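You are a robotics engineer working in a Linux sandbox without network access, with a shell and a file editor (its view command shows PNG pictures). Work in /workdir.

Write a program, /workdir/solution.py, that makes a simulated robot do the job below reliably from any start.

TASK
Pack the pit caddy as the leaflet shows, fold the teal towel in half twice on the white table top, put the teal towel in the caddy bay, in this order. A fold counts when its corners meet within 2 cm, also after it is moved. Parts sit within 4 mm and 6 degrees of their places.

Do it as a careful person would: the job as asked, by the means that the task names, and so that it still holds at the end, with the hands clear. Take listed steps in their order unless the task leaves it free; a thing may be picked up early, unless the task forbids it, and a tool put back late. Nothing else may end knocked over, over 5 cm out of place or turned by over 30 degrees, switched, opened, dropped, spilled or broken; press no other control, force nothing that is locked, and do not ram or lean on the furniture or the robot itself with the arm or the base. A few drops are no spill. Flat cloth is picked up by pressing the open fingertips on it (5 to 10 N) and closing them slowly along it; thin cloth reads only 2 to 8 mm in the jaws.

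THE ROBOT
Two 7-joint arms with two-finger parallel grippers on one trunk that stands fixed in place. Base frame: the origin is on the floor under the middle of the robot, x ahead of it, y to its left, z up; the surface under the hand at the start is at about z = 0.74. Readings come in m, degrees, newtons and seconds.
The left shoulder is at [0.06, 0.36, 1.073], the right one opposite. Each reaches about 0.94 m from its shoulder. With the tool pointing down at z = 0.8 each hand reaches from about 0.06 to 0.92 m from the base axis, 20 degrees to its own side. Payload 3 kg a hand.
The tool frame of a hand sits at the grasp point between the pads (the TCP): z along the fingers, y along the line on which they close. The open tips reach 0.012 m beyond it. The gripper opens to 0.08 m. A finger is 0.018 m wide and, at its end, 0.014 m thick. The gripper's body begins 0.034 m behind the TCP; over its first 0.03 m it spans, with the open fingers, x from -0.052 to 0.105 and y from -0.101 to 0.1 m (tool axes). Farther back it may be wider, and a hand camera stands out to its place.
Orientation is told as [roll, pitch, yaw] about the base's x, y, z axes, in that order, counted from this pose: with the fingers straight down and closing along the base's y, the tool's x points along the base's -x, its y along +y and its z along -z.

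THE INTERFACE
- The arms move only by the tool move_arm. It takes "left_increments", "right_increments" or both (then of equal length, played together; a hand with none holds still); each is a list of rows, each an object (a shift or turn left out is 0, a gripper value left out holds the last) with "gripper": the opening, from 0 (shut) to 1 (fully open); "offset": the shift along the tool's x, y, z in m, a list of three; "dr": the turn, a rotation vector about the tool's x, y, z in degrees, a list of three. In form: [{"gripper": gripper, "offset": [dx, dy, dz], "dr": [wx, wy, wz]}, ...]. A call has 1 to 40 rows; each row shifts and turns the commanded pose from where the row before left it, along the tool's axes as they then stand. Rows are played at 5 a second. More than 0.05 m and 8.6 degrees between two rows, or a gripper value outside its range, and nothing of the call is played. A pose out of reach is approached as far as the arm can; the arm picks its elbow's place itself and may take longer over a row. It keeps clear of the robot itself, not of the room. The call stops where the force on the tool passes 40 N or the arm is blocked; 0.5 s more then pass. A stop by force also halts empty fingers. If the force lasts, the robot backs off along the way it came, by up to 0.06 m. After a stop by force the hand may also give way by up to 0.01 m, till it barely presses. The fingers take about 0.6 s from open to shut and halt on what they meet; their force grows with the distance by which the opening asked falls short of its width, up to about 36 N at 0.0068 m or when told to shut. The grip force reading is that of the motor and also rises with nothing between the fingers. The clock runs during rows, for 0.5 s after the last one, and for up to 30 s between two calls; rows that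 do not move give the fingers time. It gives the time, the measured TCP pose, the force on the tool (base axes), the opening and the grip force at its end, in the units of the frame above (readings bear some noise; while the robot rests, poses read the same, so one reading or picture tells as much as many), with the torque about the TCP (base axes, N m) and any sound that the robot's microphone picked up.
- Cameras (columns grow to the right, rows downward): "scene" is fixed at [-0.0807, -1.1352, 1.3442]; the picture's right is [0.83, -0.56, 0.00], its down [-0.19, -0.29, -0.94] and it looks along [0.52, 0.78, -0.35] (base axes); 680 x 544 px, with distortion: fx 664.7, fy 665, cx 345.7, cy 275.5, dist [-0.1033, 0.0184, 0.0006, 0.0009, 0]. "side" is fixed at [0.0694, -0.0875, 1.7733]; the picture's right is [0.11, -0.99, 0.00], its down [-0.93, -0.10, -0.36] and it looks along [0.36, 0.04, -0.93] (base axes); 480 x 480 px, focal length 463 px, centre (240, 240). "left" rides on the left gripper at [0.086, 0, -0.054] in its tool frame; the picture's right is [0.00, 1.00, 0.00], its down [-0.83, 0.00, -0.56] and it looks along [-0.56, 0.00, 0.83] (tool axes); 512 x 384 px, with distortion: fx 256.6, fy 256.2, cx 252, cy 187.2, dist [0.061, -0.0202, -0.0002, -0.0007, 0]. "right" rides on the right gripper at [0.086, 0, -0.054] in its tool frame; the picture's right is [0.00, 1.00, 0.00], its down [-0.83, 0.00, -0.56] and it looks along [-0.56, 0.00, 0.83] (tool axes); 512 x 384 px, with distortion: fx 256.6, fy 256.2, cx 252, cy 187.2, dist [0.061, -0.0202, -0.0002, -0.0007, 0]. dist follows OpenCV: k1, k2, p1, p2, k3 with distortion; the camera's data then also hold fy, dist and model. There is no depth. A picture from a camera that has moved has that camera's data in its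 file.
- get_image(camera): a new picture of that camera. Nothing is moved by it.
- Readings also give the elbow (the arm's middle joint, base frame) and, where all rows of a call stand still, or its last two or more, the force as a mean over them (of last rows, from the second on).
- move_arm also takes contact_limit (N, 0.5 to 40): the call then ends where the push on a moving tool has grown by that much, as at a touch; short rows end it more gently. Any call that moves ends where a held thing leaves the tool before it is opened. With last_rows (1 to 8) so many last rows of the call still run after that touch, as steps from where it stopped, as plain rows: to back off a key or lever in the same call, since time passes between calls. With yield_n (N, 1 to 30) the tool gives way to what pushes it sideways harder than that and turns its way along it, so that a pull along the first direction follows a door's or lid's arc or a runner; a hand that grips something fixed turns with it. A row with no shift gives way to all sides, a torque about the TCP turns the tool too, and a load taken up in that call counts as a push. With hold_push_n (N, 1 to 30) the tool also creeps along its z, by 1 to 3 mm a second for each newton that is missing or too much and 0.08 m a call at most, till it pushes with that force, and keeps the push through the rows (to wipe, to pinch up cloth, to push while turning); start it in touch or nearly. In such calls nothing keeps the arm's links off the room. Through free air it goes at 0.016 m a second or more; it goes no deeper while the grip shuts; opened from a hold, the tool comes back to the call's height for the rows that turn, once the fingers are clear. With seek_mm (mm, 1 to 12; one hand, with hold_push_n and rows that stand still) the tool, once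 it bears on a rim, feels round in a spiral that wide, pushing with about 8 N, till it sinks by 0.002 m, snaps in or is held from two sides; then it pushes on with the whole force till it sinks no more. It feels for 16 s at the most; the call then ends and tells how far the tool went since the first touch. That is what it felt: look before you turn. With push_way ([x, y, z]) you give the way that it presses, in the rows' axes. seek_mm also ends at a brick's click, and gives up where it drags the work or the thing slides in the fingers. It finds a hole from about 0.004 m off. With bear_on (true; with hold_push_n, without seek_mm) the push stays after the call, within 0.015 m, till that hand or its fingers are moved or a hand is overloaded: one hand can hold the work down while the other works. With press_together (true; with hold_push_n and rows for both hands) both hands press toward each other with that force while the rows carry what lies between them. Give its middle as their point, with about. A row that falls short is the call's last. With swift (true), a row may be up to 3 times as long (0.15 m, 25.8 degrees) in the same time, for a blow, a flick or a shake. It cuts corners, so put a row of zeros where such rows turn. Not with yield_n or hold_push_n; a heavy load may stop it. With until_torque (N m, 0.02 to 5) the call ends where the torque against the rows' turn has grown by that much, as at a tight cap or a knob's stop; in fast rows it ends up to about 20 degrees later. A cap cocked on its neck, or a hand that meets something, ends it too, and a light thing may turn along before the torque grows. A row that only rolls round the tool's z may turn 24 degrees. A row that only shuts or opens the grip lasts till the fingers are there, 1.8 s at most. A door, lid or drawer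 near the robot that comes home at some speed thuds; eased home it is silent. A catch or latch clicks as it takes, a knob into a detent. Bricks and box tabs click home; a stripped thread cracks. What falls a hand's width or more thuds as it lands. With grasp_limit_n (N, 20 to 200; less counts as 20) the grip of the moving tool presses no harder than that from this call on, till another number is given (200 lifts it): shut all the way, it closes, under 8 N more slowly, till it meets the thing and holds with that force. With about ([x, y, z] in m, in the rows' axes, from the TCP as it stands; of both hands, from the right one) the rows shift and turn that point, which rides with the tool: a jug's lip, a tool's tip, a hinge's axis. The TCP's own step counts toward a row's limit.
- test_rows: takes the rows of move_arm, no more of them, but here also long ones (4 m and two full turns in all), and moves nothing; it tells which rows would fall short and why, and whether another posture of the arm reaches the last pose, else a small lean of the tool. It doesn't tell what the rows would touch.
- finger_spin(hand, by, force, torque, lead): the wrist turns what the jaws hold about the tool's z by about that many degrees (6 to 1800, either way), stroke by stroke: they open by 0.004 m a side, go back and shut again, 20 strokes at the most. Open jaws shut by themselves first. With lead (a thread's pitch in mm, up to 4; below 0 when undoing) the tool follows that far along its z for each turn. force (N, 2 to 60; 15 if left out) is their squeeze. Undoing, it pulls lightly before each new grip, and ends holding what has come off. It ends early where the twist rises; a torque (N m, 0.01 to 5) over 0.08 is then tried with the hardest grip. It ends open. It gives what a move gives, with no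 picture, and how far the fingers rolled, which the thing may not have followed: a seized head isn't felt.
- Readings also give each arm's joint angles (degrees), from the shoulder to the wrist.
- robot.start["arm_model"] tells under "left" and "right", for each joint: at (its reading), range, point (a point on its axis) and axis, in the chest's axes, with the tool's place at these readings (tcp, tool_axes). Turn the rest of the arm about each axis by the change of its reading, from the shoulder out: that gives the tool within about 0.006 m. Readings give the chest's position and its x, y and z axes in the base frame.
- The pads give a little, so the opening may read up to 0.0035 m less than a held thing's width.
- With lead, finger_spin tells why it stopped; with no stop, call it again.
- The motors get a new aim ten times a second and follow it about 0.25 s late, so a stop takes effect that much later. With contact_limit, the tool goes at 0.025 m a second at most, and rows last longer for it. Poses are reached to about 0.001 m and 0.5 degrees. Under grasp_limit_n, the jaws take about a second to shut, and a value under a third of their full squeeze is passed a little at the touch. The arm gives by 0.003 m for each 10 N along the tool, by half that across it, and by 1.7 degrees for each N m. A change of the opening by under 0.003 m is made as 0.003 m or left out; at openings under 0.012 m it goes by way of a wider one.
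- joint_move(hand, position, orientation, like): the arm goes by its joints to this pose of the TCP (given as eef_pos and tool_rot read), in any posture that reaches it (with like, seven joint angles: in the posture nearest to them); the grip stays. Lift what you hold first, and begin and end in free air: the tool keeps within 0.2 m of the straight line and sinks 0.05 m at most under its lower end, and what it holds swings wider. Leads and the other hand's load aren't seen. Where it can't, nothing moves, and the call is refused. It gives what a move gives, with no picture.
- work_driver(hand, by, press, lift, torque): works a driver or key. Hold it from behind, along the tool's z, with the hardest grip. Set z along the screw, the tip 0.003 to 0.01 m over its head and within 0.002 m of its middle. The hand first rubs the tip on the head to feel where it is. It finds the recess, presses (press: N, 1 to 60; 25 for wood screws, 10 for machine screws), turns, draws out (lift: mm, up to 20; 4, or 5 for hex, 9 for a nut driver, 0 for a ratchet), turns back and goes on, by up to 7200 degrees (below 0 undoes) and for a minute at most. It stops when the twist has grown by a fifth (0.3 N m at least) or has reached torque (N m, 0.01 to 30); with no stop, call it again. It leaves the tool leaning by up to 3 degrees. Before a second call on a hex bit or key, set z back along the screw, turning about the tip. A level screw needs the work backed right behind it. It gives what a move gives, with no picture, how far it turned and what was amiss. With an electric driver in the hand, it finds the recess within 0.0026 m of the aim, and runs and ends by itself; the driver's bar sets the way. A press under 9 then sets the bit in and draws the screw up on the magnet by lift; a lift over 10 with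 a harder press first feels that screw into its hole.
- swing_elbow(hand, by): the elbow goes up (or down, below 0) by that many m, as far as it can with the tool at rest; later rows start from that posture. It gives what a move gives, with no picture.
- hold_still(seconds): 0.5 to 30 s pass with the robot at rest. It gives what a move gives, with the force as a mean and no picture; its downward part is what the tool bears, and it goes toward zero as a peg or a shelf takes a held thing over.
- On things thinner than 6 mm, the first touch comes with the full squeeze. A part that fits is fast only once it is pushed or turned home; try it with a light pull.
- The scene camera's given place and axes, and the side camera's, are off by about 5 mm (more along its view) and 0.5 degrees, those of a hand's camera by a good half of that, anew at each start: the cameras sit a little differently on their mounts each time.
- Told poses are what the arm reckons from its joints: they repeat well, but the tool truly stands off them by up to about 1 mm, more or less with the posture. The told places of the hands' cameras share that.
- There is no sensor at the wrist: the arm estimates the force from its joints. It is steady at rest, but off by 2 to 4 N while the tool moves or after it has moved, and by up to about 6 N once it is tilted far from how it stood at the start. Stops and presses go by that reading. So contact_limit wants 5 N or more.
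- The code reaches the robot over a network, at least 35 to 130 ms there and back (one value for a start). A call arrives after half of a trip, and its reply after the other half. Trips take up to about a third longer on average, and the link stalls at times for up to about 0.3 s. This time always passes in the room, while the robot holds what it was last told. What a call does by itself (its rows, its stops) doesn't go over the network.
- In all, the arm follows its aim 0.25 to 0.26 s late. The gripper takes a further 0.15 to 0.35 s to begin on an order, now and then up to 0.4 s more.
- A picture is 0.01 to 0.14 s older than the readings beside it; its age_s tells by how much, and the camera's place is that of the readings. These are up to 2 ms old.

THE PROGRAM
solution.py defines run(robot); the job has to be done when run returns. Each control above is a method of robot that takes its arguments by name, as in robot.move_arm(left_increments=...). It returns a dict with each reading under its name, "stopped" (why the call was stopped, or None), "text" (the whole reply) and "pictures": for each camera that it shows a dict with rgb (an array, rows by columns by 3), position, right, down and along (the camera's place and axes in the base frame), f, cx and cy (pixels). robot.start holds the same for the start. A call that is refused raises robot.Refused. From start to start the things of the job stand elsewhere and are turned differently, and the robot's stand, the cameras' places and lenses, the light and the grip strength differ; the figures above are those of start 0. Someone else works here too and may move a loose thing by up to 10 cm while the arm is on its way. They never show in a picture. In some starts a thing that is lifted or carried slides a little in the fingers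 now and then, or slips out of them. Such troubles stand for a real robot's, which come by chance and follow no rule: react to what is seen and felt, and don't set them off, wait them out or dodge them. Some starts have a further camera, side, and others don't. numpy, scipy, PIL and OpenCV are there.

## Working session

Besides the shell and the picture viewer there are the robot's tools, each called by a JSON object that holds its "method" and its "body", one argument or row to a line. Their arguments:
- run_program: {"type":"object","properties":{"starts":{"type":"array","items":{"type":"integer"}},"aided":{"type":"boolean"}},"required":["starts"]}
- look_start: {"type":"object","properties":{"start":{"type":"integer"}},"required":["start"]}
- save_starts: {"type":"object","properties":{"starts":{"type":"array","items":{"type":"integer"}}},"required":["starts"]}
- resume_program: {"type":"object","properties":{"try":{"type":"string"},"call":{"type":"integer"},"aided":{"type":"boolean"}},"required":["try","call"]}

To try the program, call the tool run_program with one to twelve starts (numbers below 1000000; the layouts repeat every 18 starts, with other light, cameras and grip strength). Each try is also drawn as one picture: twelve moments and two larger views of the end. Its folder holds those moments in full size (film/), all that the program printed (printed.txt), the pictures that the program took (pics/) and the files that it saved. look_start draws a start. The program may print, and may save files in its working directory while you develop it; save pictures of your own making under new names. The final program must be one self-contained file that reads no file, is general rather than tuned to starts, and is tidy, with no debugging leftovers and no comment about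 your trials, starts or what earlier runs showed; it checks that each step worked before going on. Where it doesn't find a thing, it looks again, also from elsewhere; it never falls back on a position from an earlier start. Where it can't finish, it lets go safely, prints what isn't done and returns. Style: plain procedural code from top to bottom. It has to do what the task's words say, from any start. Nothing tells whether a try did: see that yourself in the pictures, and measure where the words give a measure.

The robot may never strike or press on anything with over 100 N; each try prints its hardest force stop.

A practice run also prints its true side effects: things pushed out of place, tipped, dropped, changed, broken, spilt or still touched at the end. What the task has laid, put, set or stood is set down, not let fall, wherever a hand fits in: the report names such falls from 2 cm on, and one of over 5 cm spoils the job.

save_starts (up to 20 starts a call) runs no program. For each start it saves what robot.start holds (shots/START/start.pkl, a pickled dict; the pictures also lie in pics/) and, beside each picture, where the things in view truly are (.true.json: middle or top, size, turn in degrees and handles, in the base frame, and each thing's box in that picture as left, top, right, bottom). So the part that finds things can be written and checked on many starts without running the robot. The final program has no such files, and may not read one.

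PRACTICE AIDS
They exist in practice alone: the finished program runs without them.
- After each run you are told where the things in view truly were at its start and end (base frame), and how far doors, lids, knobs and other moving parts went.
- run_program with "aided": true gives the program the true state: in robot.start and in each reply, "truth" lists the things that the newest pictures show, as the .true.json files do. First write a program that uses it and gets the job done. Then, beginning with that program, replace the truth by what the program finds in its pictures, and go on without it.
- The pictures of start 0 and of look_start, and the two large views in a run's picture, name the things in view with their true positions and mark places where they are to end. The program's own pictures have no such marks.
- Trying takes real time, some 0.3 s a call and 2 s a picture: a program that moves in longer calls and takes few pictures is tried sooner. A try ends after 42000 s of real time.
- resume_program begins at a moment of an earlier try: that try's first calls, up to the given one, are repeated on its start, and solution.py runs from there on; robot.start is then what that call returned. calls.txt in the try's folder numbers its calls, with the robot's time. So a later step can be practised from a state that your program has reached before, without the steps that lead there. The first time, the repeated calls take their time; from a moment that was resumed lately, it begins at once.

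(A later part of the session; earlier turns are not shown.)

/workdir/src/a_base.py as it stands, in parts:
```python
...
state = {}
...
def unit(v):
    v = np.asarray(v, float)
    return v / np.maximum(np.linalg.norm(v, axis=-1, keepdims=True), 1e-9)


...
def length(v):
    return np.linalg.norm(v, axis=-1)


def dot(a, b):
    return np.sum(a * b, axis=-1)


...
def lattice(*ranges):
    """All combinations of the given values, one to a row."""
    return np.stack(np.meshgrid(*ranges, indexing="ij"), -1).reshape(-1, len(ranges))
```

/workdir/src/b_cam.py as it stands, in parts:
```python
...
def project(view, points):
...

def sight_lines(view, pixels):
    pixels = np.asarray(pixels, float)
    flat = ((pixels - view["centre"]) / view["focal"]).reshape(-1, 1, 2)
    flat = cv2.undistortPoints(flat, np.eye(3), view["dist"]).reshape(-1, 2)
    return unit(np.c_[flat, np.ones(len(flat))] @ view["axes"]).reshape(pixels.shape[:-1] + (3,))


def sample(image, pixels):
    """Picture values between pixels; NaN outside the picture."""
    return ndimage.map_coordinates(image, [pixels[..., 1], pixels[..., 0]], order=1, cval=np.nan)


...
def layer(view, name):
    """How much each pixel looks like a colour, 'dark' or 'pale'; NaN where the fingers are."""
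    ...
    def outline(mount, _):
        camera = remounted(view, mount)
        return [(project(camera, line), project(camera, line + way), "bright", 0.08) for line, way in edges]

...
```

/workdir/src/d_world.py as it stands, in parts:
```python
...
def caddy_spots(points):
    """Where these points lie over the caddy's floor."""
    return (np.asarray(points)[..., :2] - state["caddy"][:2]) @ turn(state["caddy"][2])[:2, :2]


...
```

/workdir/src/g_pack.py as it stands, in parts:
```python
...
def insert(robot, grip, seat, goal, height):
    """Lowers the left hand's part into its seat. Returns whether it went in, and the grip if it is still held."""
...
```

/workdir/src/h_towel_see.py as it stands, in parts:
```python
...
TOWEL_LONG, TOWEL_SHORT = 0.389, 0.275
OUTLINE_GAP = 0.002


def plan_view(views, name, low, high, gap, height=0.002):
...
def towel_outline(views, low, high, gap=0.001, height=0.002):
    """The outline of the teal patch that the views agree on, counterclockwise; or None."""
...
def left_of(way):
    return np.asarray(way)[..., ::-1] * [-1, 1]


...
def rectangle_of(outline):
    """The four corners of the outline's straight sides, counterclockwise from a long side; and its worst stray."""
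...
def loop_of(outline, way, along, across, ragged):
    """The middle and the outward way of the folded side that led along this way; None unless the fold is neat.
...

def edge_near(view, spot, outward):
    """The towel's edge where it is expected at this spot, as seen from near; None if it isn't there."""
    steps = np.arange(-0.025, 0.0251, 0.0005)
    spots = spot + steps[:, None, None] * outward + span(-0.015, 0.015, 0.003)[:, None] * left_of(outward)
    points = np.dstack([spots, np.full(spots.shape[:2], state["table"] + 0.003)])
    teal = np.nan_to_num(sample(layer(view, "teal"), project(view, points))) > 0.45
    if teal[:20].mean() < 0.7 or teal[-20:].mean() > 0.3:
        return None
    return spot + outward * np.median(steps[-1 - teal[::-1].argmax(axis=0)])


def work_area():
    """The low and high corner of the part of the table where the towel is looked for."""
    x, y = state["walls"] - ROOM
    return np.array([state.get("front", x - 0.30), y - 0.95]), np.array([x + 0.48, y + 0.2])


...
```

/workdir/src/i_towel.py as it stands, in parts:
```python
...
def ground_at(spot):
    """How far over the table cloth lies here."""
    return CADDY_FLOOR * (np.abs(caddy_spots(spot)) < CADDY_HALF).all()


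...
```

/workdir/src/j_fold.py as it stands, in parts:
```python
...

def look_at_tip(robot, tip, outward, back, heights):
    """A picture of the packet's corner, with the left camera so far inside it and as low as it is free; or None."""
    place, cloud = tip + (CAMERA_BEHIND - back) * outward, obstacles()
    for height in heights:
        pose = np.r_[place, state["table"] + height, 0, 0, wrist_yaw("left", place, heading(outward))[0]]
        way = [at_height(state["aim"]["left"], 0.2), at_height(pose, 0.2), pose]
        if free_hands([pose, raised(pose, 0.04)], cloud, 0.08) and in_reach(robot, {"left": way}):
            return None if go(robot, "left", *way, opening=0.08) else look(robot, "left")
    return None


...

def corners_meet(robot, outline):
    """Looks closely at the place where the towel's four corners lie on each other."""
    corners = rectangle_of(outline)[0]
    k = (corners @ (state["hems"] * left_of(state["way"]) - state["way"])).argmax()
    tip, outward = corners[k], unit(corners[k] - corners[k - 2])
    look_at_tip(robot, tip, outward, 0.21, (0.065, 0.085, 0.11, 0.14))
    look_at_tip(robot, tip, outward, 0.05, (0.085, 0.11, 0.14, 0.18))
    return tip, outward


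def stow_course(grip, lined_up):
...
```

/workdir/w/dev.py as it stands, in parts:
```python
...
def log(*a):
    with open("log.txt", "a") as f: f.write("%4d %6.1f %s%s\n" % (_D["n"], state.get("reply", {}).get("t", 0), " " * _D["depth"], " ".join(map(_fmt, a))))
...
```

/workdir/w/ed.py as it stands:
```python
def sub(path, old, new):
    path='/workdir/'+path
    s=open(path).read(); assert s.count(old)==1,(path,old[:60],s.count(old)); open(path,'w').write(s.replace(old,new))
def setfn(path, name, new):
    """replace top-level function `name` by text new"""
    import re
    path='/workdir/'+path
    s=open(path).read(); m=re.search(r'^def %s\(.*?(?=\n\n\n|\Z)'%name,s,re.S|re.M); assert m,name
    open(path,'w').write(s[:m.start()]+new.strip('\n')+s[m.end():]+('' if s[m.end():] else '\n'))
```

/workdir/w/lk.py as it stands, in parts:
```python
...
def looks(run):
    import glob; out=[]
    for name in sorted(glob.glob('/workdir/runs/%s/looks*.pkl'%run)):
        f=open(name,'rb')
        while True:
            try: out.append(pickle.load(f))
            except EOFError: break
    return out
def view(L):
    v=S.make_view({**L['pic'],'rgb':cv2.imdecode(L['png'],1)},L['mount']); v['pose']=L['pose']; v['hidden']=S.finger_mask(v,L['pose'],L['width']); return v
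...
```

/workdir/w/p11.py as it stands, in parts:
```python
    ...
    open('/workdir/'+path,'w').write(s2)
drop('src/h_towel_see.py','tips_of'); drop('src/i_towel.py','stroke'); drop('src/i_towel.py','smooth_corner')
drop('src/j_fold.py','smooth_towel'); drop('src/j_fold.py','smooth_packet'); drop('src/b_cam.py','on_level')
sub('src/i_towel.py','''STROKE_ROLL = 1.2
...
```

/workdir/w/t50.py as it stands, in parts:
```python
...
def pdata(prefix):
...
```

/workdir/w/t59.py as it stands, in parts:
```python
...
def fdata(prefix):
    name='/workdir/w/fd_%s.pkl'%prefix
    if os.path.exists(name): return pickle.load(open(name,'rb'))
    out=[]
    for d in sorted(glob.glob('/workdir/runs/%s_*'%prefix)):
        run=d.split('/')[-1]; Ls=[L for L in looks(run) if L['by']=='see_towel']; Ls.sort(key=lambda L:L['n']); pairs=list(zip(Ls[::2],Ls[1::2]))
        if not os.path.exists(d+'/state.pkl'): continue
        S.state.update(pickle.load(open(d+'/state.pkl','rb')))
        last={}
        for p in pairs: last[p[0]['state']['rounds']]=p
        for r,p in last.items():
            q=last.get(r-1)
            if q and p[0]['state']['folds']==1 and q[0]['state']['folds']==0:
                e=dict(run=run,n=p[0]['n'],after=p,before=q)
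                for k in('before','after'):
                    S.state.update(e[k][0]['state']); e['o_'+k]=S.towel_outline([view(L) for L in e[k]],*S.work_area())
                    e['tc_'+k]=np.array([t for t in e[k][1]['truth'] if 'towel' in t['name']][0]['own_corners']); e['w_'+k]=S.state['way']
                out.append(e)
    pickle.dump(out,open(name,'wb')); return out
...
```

```bash
cd /workdir; cat src/g_pack.py; grep -h REFUSED runs/09[5-9]*/log.txt runs/10*/log.txt | cut -c13-140 | sort | uniq -c | sort -rn | head -5; grep -l Traceback runs/09[5-9]*/log.txt runs/10*/log.txt
```

```text
# ---------------------------------------------------------------- packing the caddy

# Where a part is held, counted from its foot: when it stands, to stand it up, and where else it may be to shift it.
GRIP_HEIGHTS = {"wheel": (0.021, 0.0125), "pack": (0.082, 0.072, 0.048, 0.024), "bottle": (0.0705, 0.044, 0.02)}
# The hand's pitch for packing. A wheel is held aslant, so that the post passes beside the hand.
PACKING_PITCHES = {"wheel": (38,), "pack": (0, 20), "bottle": (0, 20)}
SHIFTING_PITCHES, RIGHTING_PITCHES = (0, -20, 20), (42, 55, -20, -33)
GRIP_FORCE, GRIP_ROOM, RELEASE_ROOM = 25, 0.018, 0.006


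def grip_at(pose, part):
    """The part as seen from the tool frame at this pose, with its width between the fingers."""
    axes = tool_axes(pose).T @ part["axes"]
    width = {"wheel": 2 * WHEEL_RADIUS, "pack": PACK_SIZE[np.abs(axes[1]).argmax()],
             "bottle": 0.0176 if stands(part) else 0.028}[part["kind"]]
    return {"width": width, **part, "foot": (part["foot"] - pose[:3]) @ tool_axes(pose), "axes": axes}


def span_of(grip):
    """How wide the part is between the open fingers, which is more than its width if it lies askew."""
    points = part_cloud(grip)
    between = (np.abs(points[:, 0]) < 0.012) & (np.abs(points[:, 2]) < 0.011)
    return max(grip["width"], 2 * np.abs(points[between, 1]).max(initial=0) - 0.001)


def in_hand(hand, grip):
    pose = state["pose"][hand]
    return {**grip, "foot": pose[:3] + tool_axes(pose) @ grip["foot"], "axes": tool_axes(pose) @ grip["axes"]}


def holding_pose(hand, grip, goal):
    """The pose at which the held part is at the goal."""
    axes = goal["axes"] @ grip["axes"].T
    pose = pose_from(goal["foot"] - axes @ grip["foot"], axes)
    pose[5] = wrist_yaw(hand, pose, pose[5])[0]
    return pose


def rating(hand, pose, opening, room, cloud):
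    """How good a pose is for the hand, if it comes down on it with room to spare; None if it won't do."""
    load = effort({hand: np.array([pose, raised(pose, 0.12)])})
    if load >= 1:
        return None
    gap = room * 0.7
    for by in (0, 0.02, 0.05):
        gap = min(gap, clearance(raised(pose, by), opening + room, cloud) + by / 50)
        if gap < room / 5:
            return None
    return gap - 0.006 * load - 2e-5 * abs(pose[5]) - 1e-4 * abs(pose[4])


def near_to(part, cloud):
    return cloud[np.linalg.norm(cloud - part["foot"], axis=1) < 0.33]


def grasps_for(hand, part, pitches, cloud):
    """Poses in which a hand can take the part, the best first, without those that have failed twice."""
    axis, heights = part["axes"][:, 2], GRIP_HEIGHTS[part["kind"]]
    heights = heights[:1] if stands(part) else heights[1:] if pitches == SHIFTING_PITCHES else heights[1:2]
    first = heading(part["axes"][:, 0] if stands(part) else axis)
    any_yaw = pitches == SHIFTING_PITCHES or (stands(part) and part["kind"] != "pack")
    cloud, rated = near_to(part, cloud), []
    for height, yaw, pitch in lattice(heights, first + np.arange(0, 360, 10 if any_yaw else 180), pitches):
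        place = np.maximum(part["foot"] + axis * height, [-1, -1, state["table"] + 0.018])
        pose = np.r_[place, 0, pitch, wrist_yaw(hand, place, yaw)[0]]
        grip = grip_at(pose, part)
        opening = span_of(grip)
        failures = sum(length((pose - old)[:3]) < 0.008 and length((pose - old)[3:]) < 15 for old in state["failed"])
        value = rating(hand, pose, opening, GRIP_ROOM, cloud) if opening + GRIP_ROOM < 0.08 and failures < 2 else None
        if value is not None:
            rated.append((value - opening + grip["width"] - 0.02 * (heights[0] - height), pose))
    return [pose for _, pose in sorted(rated, key=lambda pair: -pair[0])]


def puts_for(hand, grip, goals, cloud):
    """The goals to which the hand can bring the held part, each with the hand's pose there, the best first."""
    rated = []
    for goal in goals:
        pose = holding_pose(hand, grip, goal)
        if abs(pose[3]) < 5 and abs(pose[4]) < 72:
            value = rating(hand, pose, grip["width"], RELEASE_ROOM, near_to(goal, cloud))
            if value is not None:
                rated.append((value - goal["cost"], goal, pose))
    return [(goal, pose) for _, goal, pose in sorted(rated, key=lambda entry: -entry[0])]


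def carry_height(start, end, cloud):
    """A height at which the hand and its part pass over everything between two poses."""
    lowest = POST_TOP + 0.015 + max(start[2], end[2] if abs(start[4] - end[4]) > 5 else 0) - state["table"]
    for height in np.arange(lowest, SAFE_HEIGHT, 0.03):
        if all(clearance(at_height(pose, height), 0.08, cloud) > 0.015 for pose in segment(start, end, 12)):
            return height
    return SAFE_HEIGHT


def plan_transfer(robot, hand, part, goals, pitches):
    """How a hand can bring the part to one of the goals: its grasp, that goal and the height between; or None."""
    cloud = obstacles([part])
    grasps, tests = grasps_for(hand, part, pitches, cloud), 0
    while grasps and goals and tests < 16:
        grasp = grasps[0]
        grasps = [other for other in grasps if np.abs(other - grasp).max() > 12 or length((other - grasp)[:3]) > 0.02]
        tests += 1
        if not in_reach(robot, {hand: [at_height(grasp, 0.2), grasp]}):
            continue
        for goal, put in puts_for(hand, grip_at(grasp, part), goals, cloud)[:7:2]:
            height = carry_height(grasp, put, cloud)
            above = at_height(grasp, height)
            tests += 1
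            if in_reach(robot, {hand: [above, grasp, above, at_height(put, height), put]}):
                return grasp, goal, height
    return None


def nothing_moved(view):
    """Whether the loose parts that show in this view are still where they were found."""
    for part in state["parts"]:
        distance = np.linalg.norm(middle_of(part) - view["at"])
        nearer = [part_cloud(other) for other in state["parts"]
                  if np.linalg.norm(middle_of(other) - view["at"]) < distance - 1e-6]
        if distance < 0.35 and part_likeness([covered(view, nearer + packed_clouds())], part,
                                             in_view=0.12, unseen=1.0) < 0.25:
            return False
    return True


def holds(hand, grip):
    return abs(state["width"][hand] + 0.001 - grip["width"]) < 0.004


def let_go(robot, hand, height):
    """Opens the fingers a little and draws the hand straight up to this height."""
    set_jaws(robot, hand, state["width"][hand] + RELEASE_ROOM + 0.001)
    go(robot, hand, raised(state["aim"][hand], 0.025), step=0.01)
    go(robot, hand, at_height(state["aim"][hand], height))


def pick_up(robot, hand, part, grasp, height):
    """Takes the part and lifts it; returns how it sits in the hand, or None."""
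    grip, hover = grip_at(grasp, part), at_height(grasp, max(height, 0.2))
    hover[4] = max(hover[4], 0)
    state["failed"].append(grasp)
    if hop(robot, {hand: hover}, opening=span_of(grip) + GRIP_ROOM):
        return None
    for over in (max(0.04, state["table"] + 0.095 - grasp[2]), 0.0):
        view = look(robot, hand)
        part, share = refit([view], part)
        if share < 0.3 or part_likeness([view], part, unseen=0.8) < 0.35 or (over and not nothing_moved(view)):
            return None
        grasp = holding_pose(hand, grip, part)
        trust_readings(hand)
        pace = {"step": 0.02} if over else {"step": 0.003, "contact_limit": 8}
        if go(robot, hand, raised(grasp, over), **pace):
            return None
    width = set_jaws(robot, hand, 0, grasp_limit_n=GRIP_FORCE) + 0.001
    if not grip["width"] - 0.004 < width < span_of(grip) + 0.004:
        let_go(robot, hand, height)
        return None
    grip = grip_at(state["pose"][hand], {**part, "width": width})
    grip["foot"][1] = 0.0
    seen, share = refit([look(robot, hand)], in_hand(hand, grip), (0.002, 0.0002, 0, 0, 0, 0), turn(grasp[5]))
    if share > 0.5:
        grip = grip_at(state["pose"][hand], seen)
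    if go(robot, hand, raised(grasp, 0.03), step=0.015) is None:
        go(robot, hand, at_height(grasp, height))
    state["failed"].pop()
    return grip


def check_grip(view, hand, grip):
    """How the part sits in the hand now that it may have slid; None if it is gone."""
    if not holds(hand, grip):
        return None
    frame = turn(state["pose"][hand][5])
    seen, share = refit([view], in_hand(hand, grip), (0.0003, 0, 0.004, 0, 0, 0), frame, (12, 6, 3, 2))
    for leeway in ((0.004, 0.002, 0.004, 0, 0, 0), (0.004, 0, 0.004, 0, 8, 0)):
        freer, better = refit([view], seen, leeway, frame, (16, 10, 6, 3, 2))
        if better > max(share + 0.15, 0.5):
            seen, share = freer, better
    return grip_at(state["pose"][hand], seen) if share > 0.4 else grip


def carry(robot, hand, grip, goal, height):
    """Brings the held part over the goal; False if it is lost or the arm doesn't get there."""
    for _ in range(3):
        if not holds(hand, grip):
            return False
        if go(robot, hand, at_height(state["aim"][hand], height),
              at_height(holding_pose(hand, grip, goal), height)) is None:
            return True
    return False


def set_down(robot, hand, grip, goal, height):
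    """Carries the held part to a free place on the table, or as far as the arm gets, and leaves it there."""
    arrived = carry(robot, hand, grip, goal, height)
    grip = check_grip(look(robot, hand), hand, grip)
    if grip is not None:
        put = holding_pose(hand, grip, goal)
        if arrived:
            go(robot, hand, raised(put, 0.02), step=0.02)
        go(robot, hand, at_height(state["aim"][hand], put[2] - state["table"] - 0.004), contact_limit=6)
        let_go(robot, hand, height)


def seat_goal(seat, spin, lift):
    """The part in its seat, turned about its axis and released a little over its rest."""
    part = seated(seat)
    return {**part, "foot": part["foot"] + UP * lift, "axes": turn(spin) @ part["axes"],
            "spin": spin, "lift": lift, "cost": 0.3 * lift}


def insert(robot, grip, seat, goal, height):
    """Lowers the left hand's part into its seat. Returns whether it went in, and the grip if it is still held."""
    clear = seat["rim"] - seat["rest"] - goal["lift"]
    for nudge in ((0, 0), (0, 0), (1, 0), (-1, 0), (0, 1), (0, -1)):
        if not carry(robot, "left", grip, goal, height):
            break
        for close in (False, True):
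            view = look(robot, "left")
            grip = check_grip(view, "left", grip)
            if grip is None:
                return False, None
            if not follow_caddy(covered(view, [part_cloud(in_hand("left", grip))]), search=not close) and not close:
                return False, grip
            goal = seat_goal(seat, goal["spin"], goal["lift"])
            put = holding_pose("left", grip, goal) + np.r_[0.0015 * np.array(nudge), 0, 0, 0, 0]
            trust_readings("left")
            if np.linalg.norm(put[:2] - state["aim"]["left"][:2]) > 0.004:
                go(robot, "left", np.r_[put[:2], state["aim"]["left"][2], put[3:]])
            go(robot, "left", raised(put, clear + (0.004 if close else 0.012)), step=0.02)
        for push in (6, 10):
            go(robot, "left", raised(put, 0 if goal["lift"] else -0.002), contact_limit=push)
            if state["pose"]["left"][2] < put[2] + 0.003 and holds("left", grip):
                return True, grip
    return False, grip if holds("left", grip) else None


def free_places(part, count=6):
    """Points on the bare table, near the caddy and far from other things, where there is room for the part."""
    cells = table_cells(0.03)
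    cells = cells[cells[:, 2] == state["table"]]
    round_about = cells[:, None] + np.vstack([arc(0.07, 0, count=8), np.zeros(3)])
    white = np.nan_to_num([sample(layer(view, "white"), project(view, round_about)) for view in state["views"]])
    cells = cells[white.max(axis=0).min(axis=1) > 0.5]
    room = cKDTree(obstacles([part])[:, :2]).query(cells[:, :2])[0]
    merit = np.minimum(room, 0.13) - 0.15 * np.linalg.norm(cells - in_caddy([0.03, -0.25]), axis=1)
    merit[room < (0.045 if stands(part) else 0.065)] = -np.inf
    places = []
    while len(places) < count and np.isfinite(merit).any():
        places.append(cells[merit.argmax()])
        merit[np.linalg.norm(cells - places[-1], axis=1) < 0.05] = -np.inf
    return places


def transfer(robot, part, goals, pitches):
    """Has one of the hands bring the part to one of the goals on the table; False if neither can."""
    for hand in HANDS:
        if goals and grasps_for(hand, part, pitches, obstacles([part])):
            hop(robot, {OTHER[hand]: rest_pose(OTHER[hand])})
            plan = plan_transfer(robot, hand, part, goals, pitches)
            if plan:
                grip = pick_up(robot, hand, part, plan[0], plan[2])
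                if grip is not None:
                    set_down(robot, hand, grip, *plan[1:])
                return True
    return False


def shift(robot, part, least):
    """Stands the part where it can be taken for packing, or lays it where it can be stood up.

    A standing part goes at least so far. A wheel is laid flat by setting it on its rim, nearly level.
    """
    kind, cloud, places = part["kind"], obstacles([part]), free_places(part)

    def goals_for(axes, height):
        return [{**resting_at(part, place, turn(yaw) @ axes, height), "cost": 0.0005 * rank}
                for rank, place in enumerate(places) for yaw in range(0, 360, 30)]

    standing = goals_for(np.eye(3), HEIGHTS[kind] / 2)
    if kind == "pack":
        standing = [goal for goal in standing if grasps_for("left", goal, PACKING_PITCHES[kind], cloud)]
    else:
        standing = [goal for first in range(0, len(standing), 12) for goal in standing[first:first + 12]
                    * bool(grasps_for("left", standing[first], PACKING_PITCHES[kind], cloud))]
    if stands(part):
        return transfer(robot, part, [goal for goal in standing if length(goal["foot"] - part["foot"]) >= least],
                        SHIFTING_PITCHES)
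    if kind == "wheel":
        standing = goals_for(turn(0, 25), 0.024) + goals_for(turn(0, 155), 0.024)
    if transfer(robot, part, standing, RIGHTING_PITCHES):
        return True
    level = CADDY_FLOOR * (np.abs(caddy_spots(middle_of(part))) < CADDY_HALF).all()
    lying = [goal for goal in goals_for(part["axes"], middle_of(part)[2] - state["table"] - level)
             if any(puts_for("left", grip_at(grasp, goal), standing[:24], cloud)
                    for grasp in grasps_for("left", goal, RIGHTING_PITCHES, cloud))]
    return transfer(robot, part, lying, SHIFTING_PITCHES)


def make_room(robot, parts):
    """Shifts one of these parts, which can't be packed from where they are, or else a part next to one."""
    def distance(other):
        return min(length(other["foot"] - part["foot"]) for part in parts)

    for part in sorted(state["parts"], key=distance):
        least = 0.06 if distance(part) else 0.02 * (part["kind"] != "pack")
        if distance(part) < 0.17 and shift(robot, part, least):
            return


def fill_seat(robot, seat):
    """One attempt at bringing a fitting part into the seat."""
    unwind(robot)
    survey(robot)
    hop(robot, {"right": rest_pose("right")})
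    kind = seat["kind"]
    fitting = [part for part in state["parts"] if (part["kind"], part["colour"]) == (kind, seat["colour"])]
    goals = [seat_goal(seat, spin, lift) for spin in range(0, 360, 180 if kind == "pack" else 10)
             for lift in ((0.0, 0.004, 0.008, 0.012, 0.015) if kind == "wheel" else (0.0,))]
    for part in sorted(filter(stands, fitting), key=lambda part: np.linalg.norm(part["foot"][:2] - state["caddy"][:2])):
        plan = plan_transfer(robot, "left", part, goals, PACKING_PITCHES[kind])
        if plan:
            break
    else:
        if fitting:
            make_room(robot, fitting)
        return
    grasp, goal, height = plan
    grip = pick_up(robot, "left", part, grasp, height)
    if grip is None:
        return
    went_in, grip = insert(robot, grip, seat, goal, height)
    if went_in:
        let_go(robot, "left", 0.18)
        view = look(robot, "left")
        follow_caddy(covered(view, [part_cloud(seated(seat))]), search=False)
        seen, _ = refit([view], seated(seat), (0.002, 0.002, 0.002, 0, 0, 2))
        seat["filled"] = part_likeness([view], seen, above=0.01 if kind == "wheel" else 0.05) > 0.4
    elif grip is not None:
        set_down(robot, "left", grip, part, height)


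def pack_caddy(robot):
    for seat in state["seats"]:
        for _ in range(16):
            fill_seat(robot, seat)
            if seat["filled"]:
                break
        else:
            raise Unfinished(f"a {seat['colour']} {seat['kind']} could not be packed")
    state["parts"] = []
```

```bash
cd /workdir; cat src/c_move.py src/f_survey.py
```

```text
# ---------------------------------------------------------------- moving

def note(reply, exact=()):
    """Keeps the readings, and from them the estimate of each hand's commanded pose."""
    state["reply"] = reply
    for hand in HANDS:
        pose = np.array(list(reply[hand + "_eef_pos"]) + list(reply[hand + "_tool_rot"]), float)
        aim = state["aim"].get(hand, pose)
        pose[3:] = aim[3:] + wrap(pose[3:] - aim[3:])
        error = pose - aim
        near = np.linalg.norm(error[:3]) < 0.002 and np.abs(error[3:]).max() < 0.8
        state["aim"][hand] = aim + error * (0.25 if near and hand not in exact else 1.0)
        state["pose"][hand] = pose
        state["width"][hand] = reply[hand + "_gripper_width"]


def rows_through(poses):
    """The rows that lead from the first pose through the others."""
    rows = []
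    for a, b in zip(poses, poses[1:]):
        axes = tool_axes(a)
        twist = Rotation.from_matrix(axes.T @ tool_axes(b)).as_rotvec(degrees=True)
        rows.append({"offset": (axes.T @ (b[:3] - a[:3])).tolist(), "dr": twist.tolist()})
    return rows


def fine_paths(ways, step, swing):
    """Each hand's waypoints cut into equally many steps, from its commanded pose on."""
    paths = {hand: [state["aim"][hand]] for hand in ways}
    for goals in zip(*ways.values()):
        gaps = [np.asarray(goal, float) - paths[hand][-1] for hand, goal in zip(ways, goals)]
        count = max(max(np.linalg.norm(gap[:3]) / step, np.hypot(abs(gap[3]) + abs(gap[5]), gap[4]) / swing)
                    for gap in gaps)
        for hand, goal in zip(ways, goals):
            paths[hand] += list(segment(paths[hand][-1], goal, max(int(np.ceil(count)), 1) + 1)[1:])
    return paths


def wall_gap(elbow):
    """How far an elbow may still swing before the arm touches the wall on the left."""
    return state["walls"][1] - 0.055 - np.asarray(elbow)[..., 1]


def mind_elbow(robot, hand):
    """Raises an elbow that has swung outward, away from the wall beside the robot."""
    elbow = state["reply"][hand + "_elbow"]
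    astray = SIDE[hand] * (elbow - arm_points(hand, state["pose"][hand])[0])[1]
    if astray > (0.015 if wall_gap(elbow) < 0.08 else 0.07):
        note(robot.swing_elbow(hand=hand, by=0.2))


def roomy(hand, pose):
    """The pose, moved ahead till the elbow no longer has to swing back behind the shoulder."""
    pose = np.array(pose, float)
    while arm_points(hand, pose)[0, 0] < SHOULDERS[hand][0] - 0.005:
        pose[0] += 0.01
    return pose


def move(robot, ways, step=0.04, opening=None, **options):
    """Moves hands through their waypoints together; returns why it stopped, or None."""
    paths = fine_paths(ways, step, 7.5)
    near_wall = "left" in ways and wall_gap(arm_points("left", np.array(paths["left"]))[:, 0]).min() < 0.13
    batch = 40 if step < 0.02 else 4 if near_wall else 10
    for first in range(0, len(next(iter(paths.values()))) - 1, batch):
        rows = {}
        for hand, path in paths.items():
            stretch = path[first:first + batch + 1]
            rows[hand + "_increments"] = rows_through(stretch)
            if opening is not None:
                rows[hand + "_increments"][0]["gripper"] = float(np.clip(opening / 0.08, 0, 1))
            state["aim"][hand] = stretch[-1]
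        reply = robot.move_arm(**rows, **options)
        note(reply, exact=ways if reply["stopped"] else ())
        for hand in ways if step > 0.01 and not options else ():
            mind_elbow(robot, hand)
        if reply["stopped"] or "out of reach" in reply["text"]:
            return reply["stopped"] or "out of reach"
    return None


def go(robot, hand, *poses, **options):
    return move(robot, {hand: poses}, **options)


def trust_readings(*hands):
    """Counts the next move from the measured pose, which takes out the arm's steady error."""
    for hand in hands:
        state["aim"][hand] = state["pose"][hand].copy()


def set_jaws(robot, hand, opening, **options):
    note(robot.move_arm(**{hand + "_increments": [{"gripper": float(np.clip(opening / 0.08, 0, 1))}]}, **options))
    return state["width"][hand]


def in_reach(robot, ways):
    """Whether the arms can follow these waypoints from where they are."""
    paths = fine_paths(ways, 1.0, 45.0)
    try:
        reply = robot.test_rows(**{hand + "_increments": rows_through(path) for hand, path in paths.items()})
    except robot.Refused:
        return False
    return "fall short" not in reply["text"]


def at_height(pose, height):
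    return np.r_[pose[:2], state["table"] + height, pose[3:]]


def raised(pose, by):
    return np.asarray(pose, float) + [0, 0, by, 0, 0, 0]


SHOULDERS = {"left": np.array([0.06, 0.36, 1.073]), "right": np.array([0.06, -0.36, 1.073])}
SIDE = {"left": 1.0, "right": -1.0}


def wrist_yaw(hand, place, yaw):
    """The yaw as the wrist can reach it at this place, and how many degrees it has to spare."""
    middle = heading(np.asarray(place)[..., :2] - SHOULDERS[hand][:2]) - 45.0 * SIDE[hand]
    off = wrap(yaw - middle)
    return middle + off, 164.0 - np.abs(off)


def strain(hand, poses):
    """How awkward poses are for the arm, from 0 (easy) to 1 and more (not to be used)."""
    fingers = tool_axes(poses)[..., 2]
    wrist = poses[..., :3] - 0.207 * fingers - SHOULDERS[hand]
    stretch = length(wrist)
    bend = 10 + 100 * stretch - np.degrees(np.arcsin(dot(fingers[..., :2], unit(wrist[..., :2]))))
    return np.max([0 * stretch, (stretch - 0.68) / 0.11, (0.42 - stretch) / 0.12, (40 - bend) / 20,
                   (60 - wrist_yaw(hand, poses, poses[..., 5])[1]) / 45], axis=0)


ARM_RADII = np.array([0.08, 0.08, 0.08, 0.08, 0.075, 0.06, 0.05, 0.035, 0.035, 0.025])


def arm_points(hand, poses):
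    """Points along an arm whose elbow is up, from the elbow to the hand's camera."""
    across, along, fingers = np.moveaxis(tool_axes(poses), -1, 0)
    flange = poses[..., :3] - 0.207 * fingers - SHOULDERS[hand]
    wrist = flange - 0.088 * unit(flange - dot(flange, fingers)[..., None] * fingers)
    reach, line = length(wrist)[..., None], unit(wrist)
    out = (0.327 ** 2 - 0.393 ** 2 + reach ** 2) / (2 * reach)
    elbow = out * line + np.sqrt(np.maximum(0.327 ** 2 - out ** 2, 0)) * unit(UP - line[..., 2:] * line)
    palm = flange + 0.13 * fingers
    points = [*np.linspace(elbow, wrist, 5), flange, flange + 0.07 * fingers,
              palm + 0.07 * along, palm - 0.07 * along, palm + 0.09 * across]
    return np.stack(points, -2) + SHOULDERS[hand]


def effort(ways, apart=0.09):
    """The worst strain along the hands' ways; it counts too if the arms aren't this far apart."""
    worst = [strain(hand, poses) for hand, poses in ways.items()]
    if len(ways) == 2:
        left, right = (arm_points(hand, ways[hand]) for hand in HANDS)
        gaps = length(left[..., None, :] - right[..., None, :, :]) - ARM_RADII - ARM_RADII[:, None]
        worst.append((apart - gaps.min(axis=(-2, -1))) / 0.08)
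    return np.max(worst, axis=(0, -1))


def hand_blocks(opening):
    """The hand as boxes in its tool frame: low corners and high corners."""
    half = opening / 2
    blocks = [([-0.020, -0.102, -0.055], [0.020, 0.102, -0.034]),
              ([-0.030, -0.103, -0.125], [0.030, 0.103, -0.055]),
              ([-0.052, -0.030, -0.090], [-0.030, 0.030, -0.050]),
              ([0.072, -0.016, -0.082], [0.108, 0.016, -0.043]),
              ([0.030, -0.007, -0.105], [0.060, 0.007, -0.079]),
              ([0.060, -0.007, -0.090], [0.080, 0.007, -0.069]),
              ([-0.060, -0.090, -0.170], [0.060, 0.090, -0.125]),
              ([-0.075, -0.075, -0.290], [0.075, 0.075, -0.170])]
    for thick, top, bottom in ((0.015, -0.008, 0.012), (0.019, -0.014, -0.008), (0.023, -0.02, -0.014),
                               (0.027, -0.034, -0.02)):
        blocks.append(([-0.010, half, top], [0.010, half + thick, bottom]))
        blocks.append(([-0.010, -half - thick, top], [0.010, -half, bottom]))
    return np.array(blocks, np.float32).transpose(1, 0, 2)


def clearance(pose, opening, cloud):
    """The least distance from the hand at this pose to the cloud's points; 0 at the table or a wall."""
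    axes = tool_axes(pose)
    low, high = hand_blocks(opening)
    middles, sizes = pose[:3] + (low + high) / 2 @ axes.T, (high - low) / 2 @ np.abs(axes.T)
    if (middles - sizes)[:, 2].min() < state["table"] + 0.001 or ((middles + sizes)[:, :2] > state["walls"]).any():
        return 0.0
    local = ((cloud - pose[:3]) @ axes).astype(np.float32)
    local = local[(np.abs(local[:, :2]).max(axis=1) < 0.14) & (local[:, 2] < 0.045)]
    if not len(local):
        return 0.03
    outside = np.maximum(np.maximum(low - local[:, None], local[:, None] - high), 0)
    return min(0.03, float(np.sqrt((outside ** 2).sum(axis=2).min())))


# ---------------------------------------------------------------- looking round

OTHER = {"left": "right", "right": "left"}
SAFE_HEIGHT = 0.30
ROOM = np.array([0.46, 0.30])  # The hands stay this near to the caddy ahead and to the left, where walls stand.


def rest_pose(hand):
    """Where a hand waits, out of the other one's way."""
    y = max(0.42, state["caddy"][1] + 0.05) if hand == "left" else -0.52
    return np.array([0.46, y, state["table"] + 0.34, 0, 20, 0])


def hop(robot, goals, **options):
    """Moves hands to their poses, straight up first where they are low."""
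    ways = {}
    for hand, goal in goals.items():
        here = state["aim"][hand]
        ways[hand] = [np.r_[here[:2], max(here[2], min(goal[2], state["table"] + SAFE_HEIGHT)), here[3:]], goal]
    return move(robot, ways, **options)


def park(robot):
    """Takes both hands to where they wait, one at a time if the arms are in each other's way."""
    if hop(robot, {hand: rest_pose(hand) for hand in HANDS}, opening=0.08):
        for hand in HANDS * 2:
            go(robot, hand, state["aim"][hand] + [0, 0.08 * SIDE[hand], 0, 0, 0, 0], rest_pose(hand), step=0.02)


def unwind(robot):
    """Turns back a shoulder or a wrist that has wound itself up toward its stop."""
    for hand in HANDS:
        joints, pose = state["reply"][hand + "_joint angles"], rest_pose(hand).tolist()
        if abs(joints[2]) > 90 or abs(joints[4]) > 110:
            park(robot)
            with suppress(robot.Refused):
                note(robot.joint_move(hand=hand, position=pose[:3], orientation=pose[3:], like=[0, 0, 0, 130, 0, 80, 0]),
                     exact=[hand])


def first_looks(robot):
    """Calibrates the hands' cameras and finds the caddy and the leaflet."""
    views = []
    for left_y, right_y in ((0.33, -0.20), (0.55, -0.05), (0.10, -0.45)):
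        hop(robot, {hand: [0.52, y, state["table"] + 0.38, 0, 25, 0] for hand, y in zip(HANDS, (left_y, right_y))},
            opening=0.08)
        for hand in HANDS:
            if hand not in state["mount"]:
                view = make_view(robot.get_image(camera=hand)["pictures"][hand])
                mount, share = find_mount(view, state["pose"][hand])
                if share > 0.6:
                    state["mount"][hand] = mount
            views.append(look(robot, hand))
        state["caddy"] = find_caddy(views[-2:])
        if state["caddy"] is not None and len(state["mount"]) == 2:
            break
    if state["caddy"] is None:
        raise Unfinished("the caddy was not found")
    x, y = state["caddy"][:2]
    state["walls"] = np.array([x, y]) + ROOM
    views = []
    for aside in (-0.05, 0.08, -0.2):
        hop(robot, {"left": [x + 0.08, y + aside, state["table"] + 0.33, 0, -25, 0], "right": rest_pose("right")})
        views.append(look(robot, "left"))
        state["leaflet"] = find_leaflet(views)
        if state["leaflet"] is not None:
            return
    raise Unfinished("the leaflet was not found")


def follow_caddy(view, search=True):
    """Measures the caddy anew in this view; False if it can't be made out."""
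    frame, share = refit_caddy([view], state["caddy"])
    if share < 0.55:
        frame = find_caddy([view]) if search else None
    if frame is not None:
        state["caddy"] = frame
    return frame is not None


def viewpoints():
    """Hands and poses from which to look over the table, the most telling first."""
    x, y = state["caddy"][:2]
    spots = [("left", 0.04, -0.22, 0, 30, 0), ("right", 0.06, -0.56, 15, 20, 0), ("left", 0.19, -0.12, 0, 22, 0),
             ("left", 0.10, -0.34, 0, 22, -25), ("left", 0.10, 0.08, 0, 25, 0), ("right", 0.16, -0.42, 0, 20, 25)]
    return [(hand, np.array([x + ahead, y + aside, state["table"] + 0.33, *angles]))
            for hand, ahead, aside, *angles in spots]


def look_from(robot, hand, pose):
    hop(robot, {hand: pose, OTHER[hand]: rest_pose(OTHER[hand])}, opening=0.08)
    return look(robot, hand)


def table_cells(gap):
    """Points on the table round the caddy and on the floor of its bay."""
    x, y = state["caddy"][:2]
    cells = block([x - 0.24, y - 0.64, state["table"]], [x + 0.48, y + 0.34, state["table"]], gap)
    spots = caddy_spots(cells)
    in_bay = (np.abs(spots - BAY) < BAY_HALF - 0.01).all(axis=1)
    cells[in_bay, 2] += CADDY_FLOOR
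    ahead, aside = ((cells[:, :2] - state["leaflet"][:2]) @ turn(state["leaflet"][2])[:2, :2]).T
    on_leaflet = (ahead > -0.005) & (np.abs(aside) < LEAFLET_HALF)
    return cells[(in_bay | (np.abs(spots) > CADDY_HALF + 0.01).any(axis=1)) & ~on_leaflet]


def survey(robot):
    """Finds the caddy, the parts that are still loose and the heaps of cloth."""
    wanted = Counter((seat["kind"], seat["colour"]) for seat in state["seats"] if not seat["filled"])
    views, found = [], {key: [] for key in wanted}

    def in_doubt(key):
        return sum(part["score"] > 0.55 for part in found[key]) < wanted[key]

    for hand, pose in viewpoints():
        view = look_from(robot, hand, pose)
        if not views:
            follow_caddy(view)
        views.append(covered(view, packed_clouds()))
        cells = table_cells(0.004)
        for key, some in product(wanted, (views, views[-1:])[:len(views)]):
            if in_doubt(key):
                found[key] = max(found[key], find_parts(some, *key, wanted[key], cells),
                                 key=lambda parts: sum(part["score"] for part in parts))
        if not any(map(in_doubt, wanted)):
            break
    state["parts"] = [part for parts in found.values() for part in parts]
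    state["heaps"]["towel"] = heap_cloud(views, "teal", table_cells(0.012), 0.075)
    state["views"] = views
```

```bash
cd /workdir/w; cat > p20.py <<'E'
from ed import *
import re
def drop(f,name):
    s=open('/workdir/'+f).read(); m=re.search(r'^def %s\(.*?(?=^\S)'%name,s+'\nX',re.S|re.M); assert m; open('/workdir/'+f,'w').write(s[:m.start()]+s[m.end():])
sub('src/h_towel_see.py','''def edge_near(view''','''def rise_at(view, outline, tip):
    """How high the cloth stands at this corner, judged by how much it hides from a camera that looks over it."""
    outward = left_of(unit(np.roll(outline, 4, axis=0) - np.roll(outline, -4, axis=0)))
    spots = outline[dot(outline - view["at"][:2], outward) > 0.45 * (view["at"][2] - state["table"])]
    columns = [lattice(*spot[:, None], state["table"] + np.arange(0, 0.04, 0.0005))
               for spot in spots[np.argsort(length(spots - tip))[:5]]]
    return 0.0005 * max((np.sum(sample(layer(view, "teal"), project(view, column)) > 0.45) for column in columns), default=0)


def shade_step(view, outline, tip):
    """The sharpest step in shade behind this corner; the edge of a layer that is turned over makes one."""
    spots = tip + lattice(*[np.arange(-90, 91) * 0.001] * 2).reshape(181, 181, 2)
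    cloth = cv2.fillPoly(np.zeros((181, 181), np.uint8), [np.int32((outline - tip)[:, ::-1] * 1000 + 90.5)], 1)
    bright = sample(layer(view, "bright"), project(view, np.insert(spots, 2, state["table"] + 0.004, axis=2)))
    steps = np.nan_to_num(ndimage.gaussian_gradient_magnitude(np.log(bright + 0.001), 1.6))
    return steps[(ndimage.distance_transform_edt(cloth) > 10) & (length(spots - tip) < 0.08)].max(initial=0)


def neat_corner(views, outline, tip):
    """Whether the layers lie low and smooth on each other at this corner of the folded towel."""
    slanting = max(views, key=lambda view: length(view["at"][:2] - tip) / (view["at"][2] - state["table"]))
    return (rise_at(slanting, outline, tip) < MOST_RISE + ground_at(tip)
            and max(shade_step(view, outline, tip) for view in views) < MOST_SHADE_STEP)


def edge_near(view''')
sub('src/h_towel_see.py','OUTLINE_GAP = 0.002\n','OUTLINE_GAP = 0.002\nMOST_RISE, MOST_SHADE_STEP = 0.0172, 0.068\n')
drop('src/j_fold.py','pat_tip'); drop('src/b_cam.py','sight_lines')
setfn('src/j_fold.py','corners_meet','''def corners_meet(robot, outline):
    """Looks closely, from above and at a slant, at the place where the towel's four corners lie on each other."""
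    corners = rectangle_of(outline)[0]
    k = (corners @ (state["hems"] * left_of(state["way"]) - state["way"])).argmax()
    tip, outward = corners[k], unit(corners[k] - corners[k - 2])
    views = [look_at_tip(robot, tip, outward, back, lowest) for back, lowest in ((0.21, 0.065), (0.05, 0.085))]
    views = [view for view in views if view is not None]
    near = towel_outline(views, *work_area(), height=0.004) if len(views) == 2 else outline
    return not views or near is not None and neat_corner(views, near, tip)
''')
sub('src/j_fold.py','back, heights):','back, lowest):'); sub('src/j_fold.py','for height in heights:','for height in np.arange(lowest, 0.17, 0.025):')
E
python3 p20.py; cd ..; ./build.sh; cd w; cat > t64.py <<'E'
from t59 import *
from t50 import pdata
rows=[];R={True:[],False:[]}
for p in('096','097','101','102'):
    PK=pdata(p)
    for e in fdata(p):
        S.state.update(e['after'][0]['state']); w=e['w_after']; o=e['o_after']
        if S.loop_of(o,w,*S.STRIP) is None: continue
        cs,_=S.rectangle_of(o); V=[view(x) for x in e['after']]; F=[]
        for c in cs[np.argsort(cs@w)[:2]]:
            vs=sorted(V,key=lambda v:S.length(v['at'][:2]-c)); F.append([S.rise_at(vs[1],o,c),max(S.shade_step(v,o,c) for v in V)])
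        gs=[round(1000*S.length(k['tc'][:,None]-k['tc']).max()) for k in PK if k['run']==e['run'] and 0<k['L']['n']-e['n']<140]
        if gs: rows.append((min(gs[1:] or gs),*(np.max(F,0)*1000)))
    for e in PK:
        S.state.update(e['L']['state']); o=e['o']; cs,stray=S.rectangle_of(o); tc=e['tc']; g=1000*S.length(tc[:,None]-tc).max()
        if S.loop_of(o,S.state['way'],*S.PACKET) is None: continue
        R[bool((np.abs(S.caddy_spots(o)-S.BAY)<S.BAY_HALF+.002).all())].append((g,1000*S.shade_step(view(e['L']),o,cs[S.length(cs-tc[:,:2].mean(0)).argmin()])))
print(' '.join('%d:%.0f/%d'%r for r in sorted(rows)))
for b in R: print(b,' '.join('%d:%d'%x for x in sorted(R[b])))
for s in (72,75,78):
    Ls=looks('102_start%d'%s); Ls.sort(key=lambda L:L['n']); T=[L for L in Ls if L['by']=='look_at_tip']
    for lo,hi in zip(T[::2],T[1::2]):
        top=[L for L in Ls if L['n']<lo['n'] and L['by']=='look_from'][-1]; S.state.update(hi['state']); V=[view(x) for x in (top,lo,hi)]
        o0=S.towel_outline(V[:1],*S.work_area(),height=.004); cs,_=S.rectangle_of(o0); tc=np.array([t for t in hi['truth'] if 'towel' in t['name']][0]['own_corners']); tip=cs[S.length(cs-tc[:,:2].mean(0)).argmin()]
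        o=S.towel_outline(V[1:],*S.work_area(),height=.004)
        print(s,lo['n'],round(1000*(tc[:,2].max()-.74)),1000*S.rise_at(V[1],o,tip),1000*S.rise_at(V[1],o0,tip),[round(1000*S.shade_step(v,o,tip)) for v in V],S.neat_corner(V[1:],o,tip))
E
python3 t64.py
```

```text
dup []
undefined set() shadow {('finger_mask', 'block'), ('fold_towel', 'flat'), ('straight_run', 'run'), ('add', 'shift'), ('likeness', 'product'), ('project', 'flat'), ('fill_seat', 'lift'), ('seat_goal', 'lift')}
unused [] long lines 11
2284 solution.py
6:5/36 8:8/28 9:5/26 9:14/108 10:7/44 12:5/52 12:6/28 12:7/42 12:10/42 13:4/31 13:7/31 13:8/48 13:16/28 15:10/70 17:4/20 17:12/34 17:18/24 19:19/29 21:13/31 21:14/32 22:10/36 22:12/33 22:12/42 22:12/60 24:12/98 26:12/95 26:20/95 27:16/33 30:16/39 31:10/139 41:14/228 43:13/40 46:15/53 53:4/110 59:6/30 63:14/32 69:8/49 81:8/38 85:14/41 125:7/48 125:19/30 145:18/32
True 5:25 8:25 8:32 8:36 9:32 12:23 12:29 12:21 12:47 12:35 13:42 13:22 13:33 14:37 15:27 16:22 17:19 22:24 22:33 22:127 25:87 27:25 35:222 63:143 65:226 72:90
False 8:26 11:32 12:32 12:23 13:30 13:23 13:23 14:31 14:30 14:19 16:39 16:24 16:23 16:28 17:44 17:54 17:30 17:22 17:37 18:34 18:41 18:33 19:20 19:53 19:28 19:43 19:25 20:24 21:19 21:33 21:30 21:25 21:33 21:28 21:28 21:24 21:26 23:23 23:32 24:28 24:28 24:32 24:115 25:29 25:27 25:65 26:25 26:25 27:71 28:64 28:29 29:20 30:269 34:30 35:20 37:32 40:18 43:72 46:30 55:35 59:24
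72 564 9 8.5 9.000000000000002 [34, 23, 31] True
72 576 8 8.5 8.5 [34, 26, 28] True
72 608 14 14.0 14.0 [38, 21, 24] True
75 586 3 8.5 10.0 [24, 27, 20] True
75 612 7 13.5 13.5 [33, 28, 33] True
78 667 25 18.5 21.0 [52, 21, 25] False
78 679 22 17.5 20.5 [62, 24, 22] False
78 705 27 25.0 25.500000000000004 [109, 19, 17] False
78 711 27 24.5 25.500000000000004 [136, 20, 19] False
```

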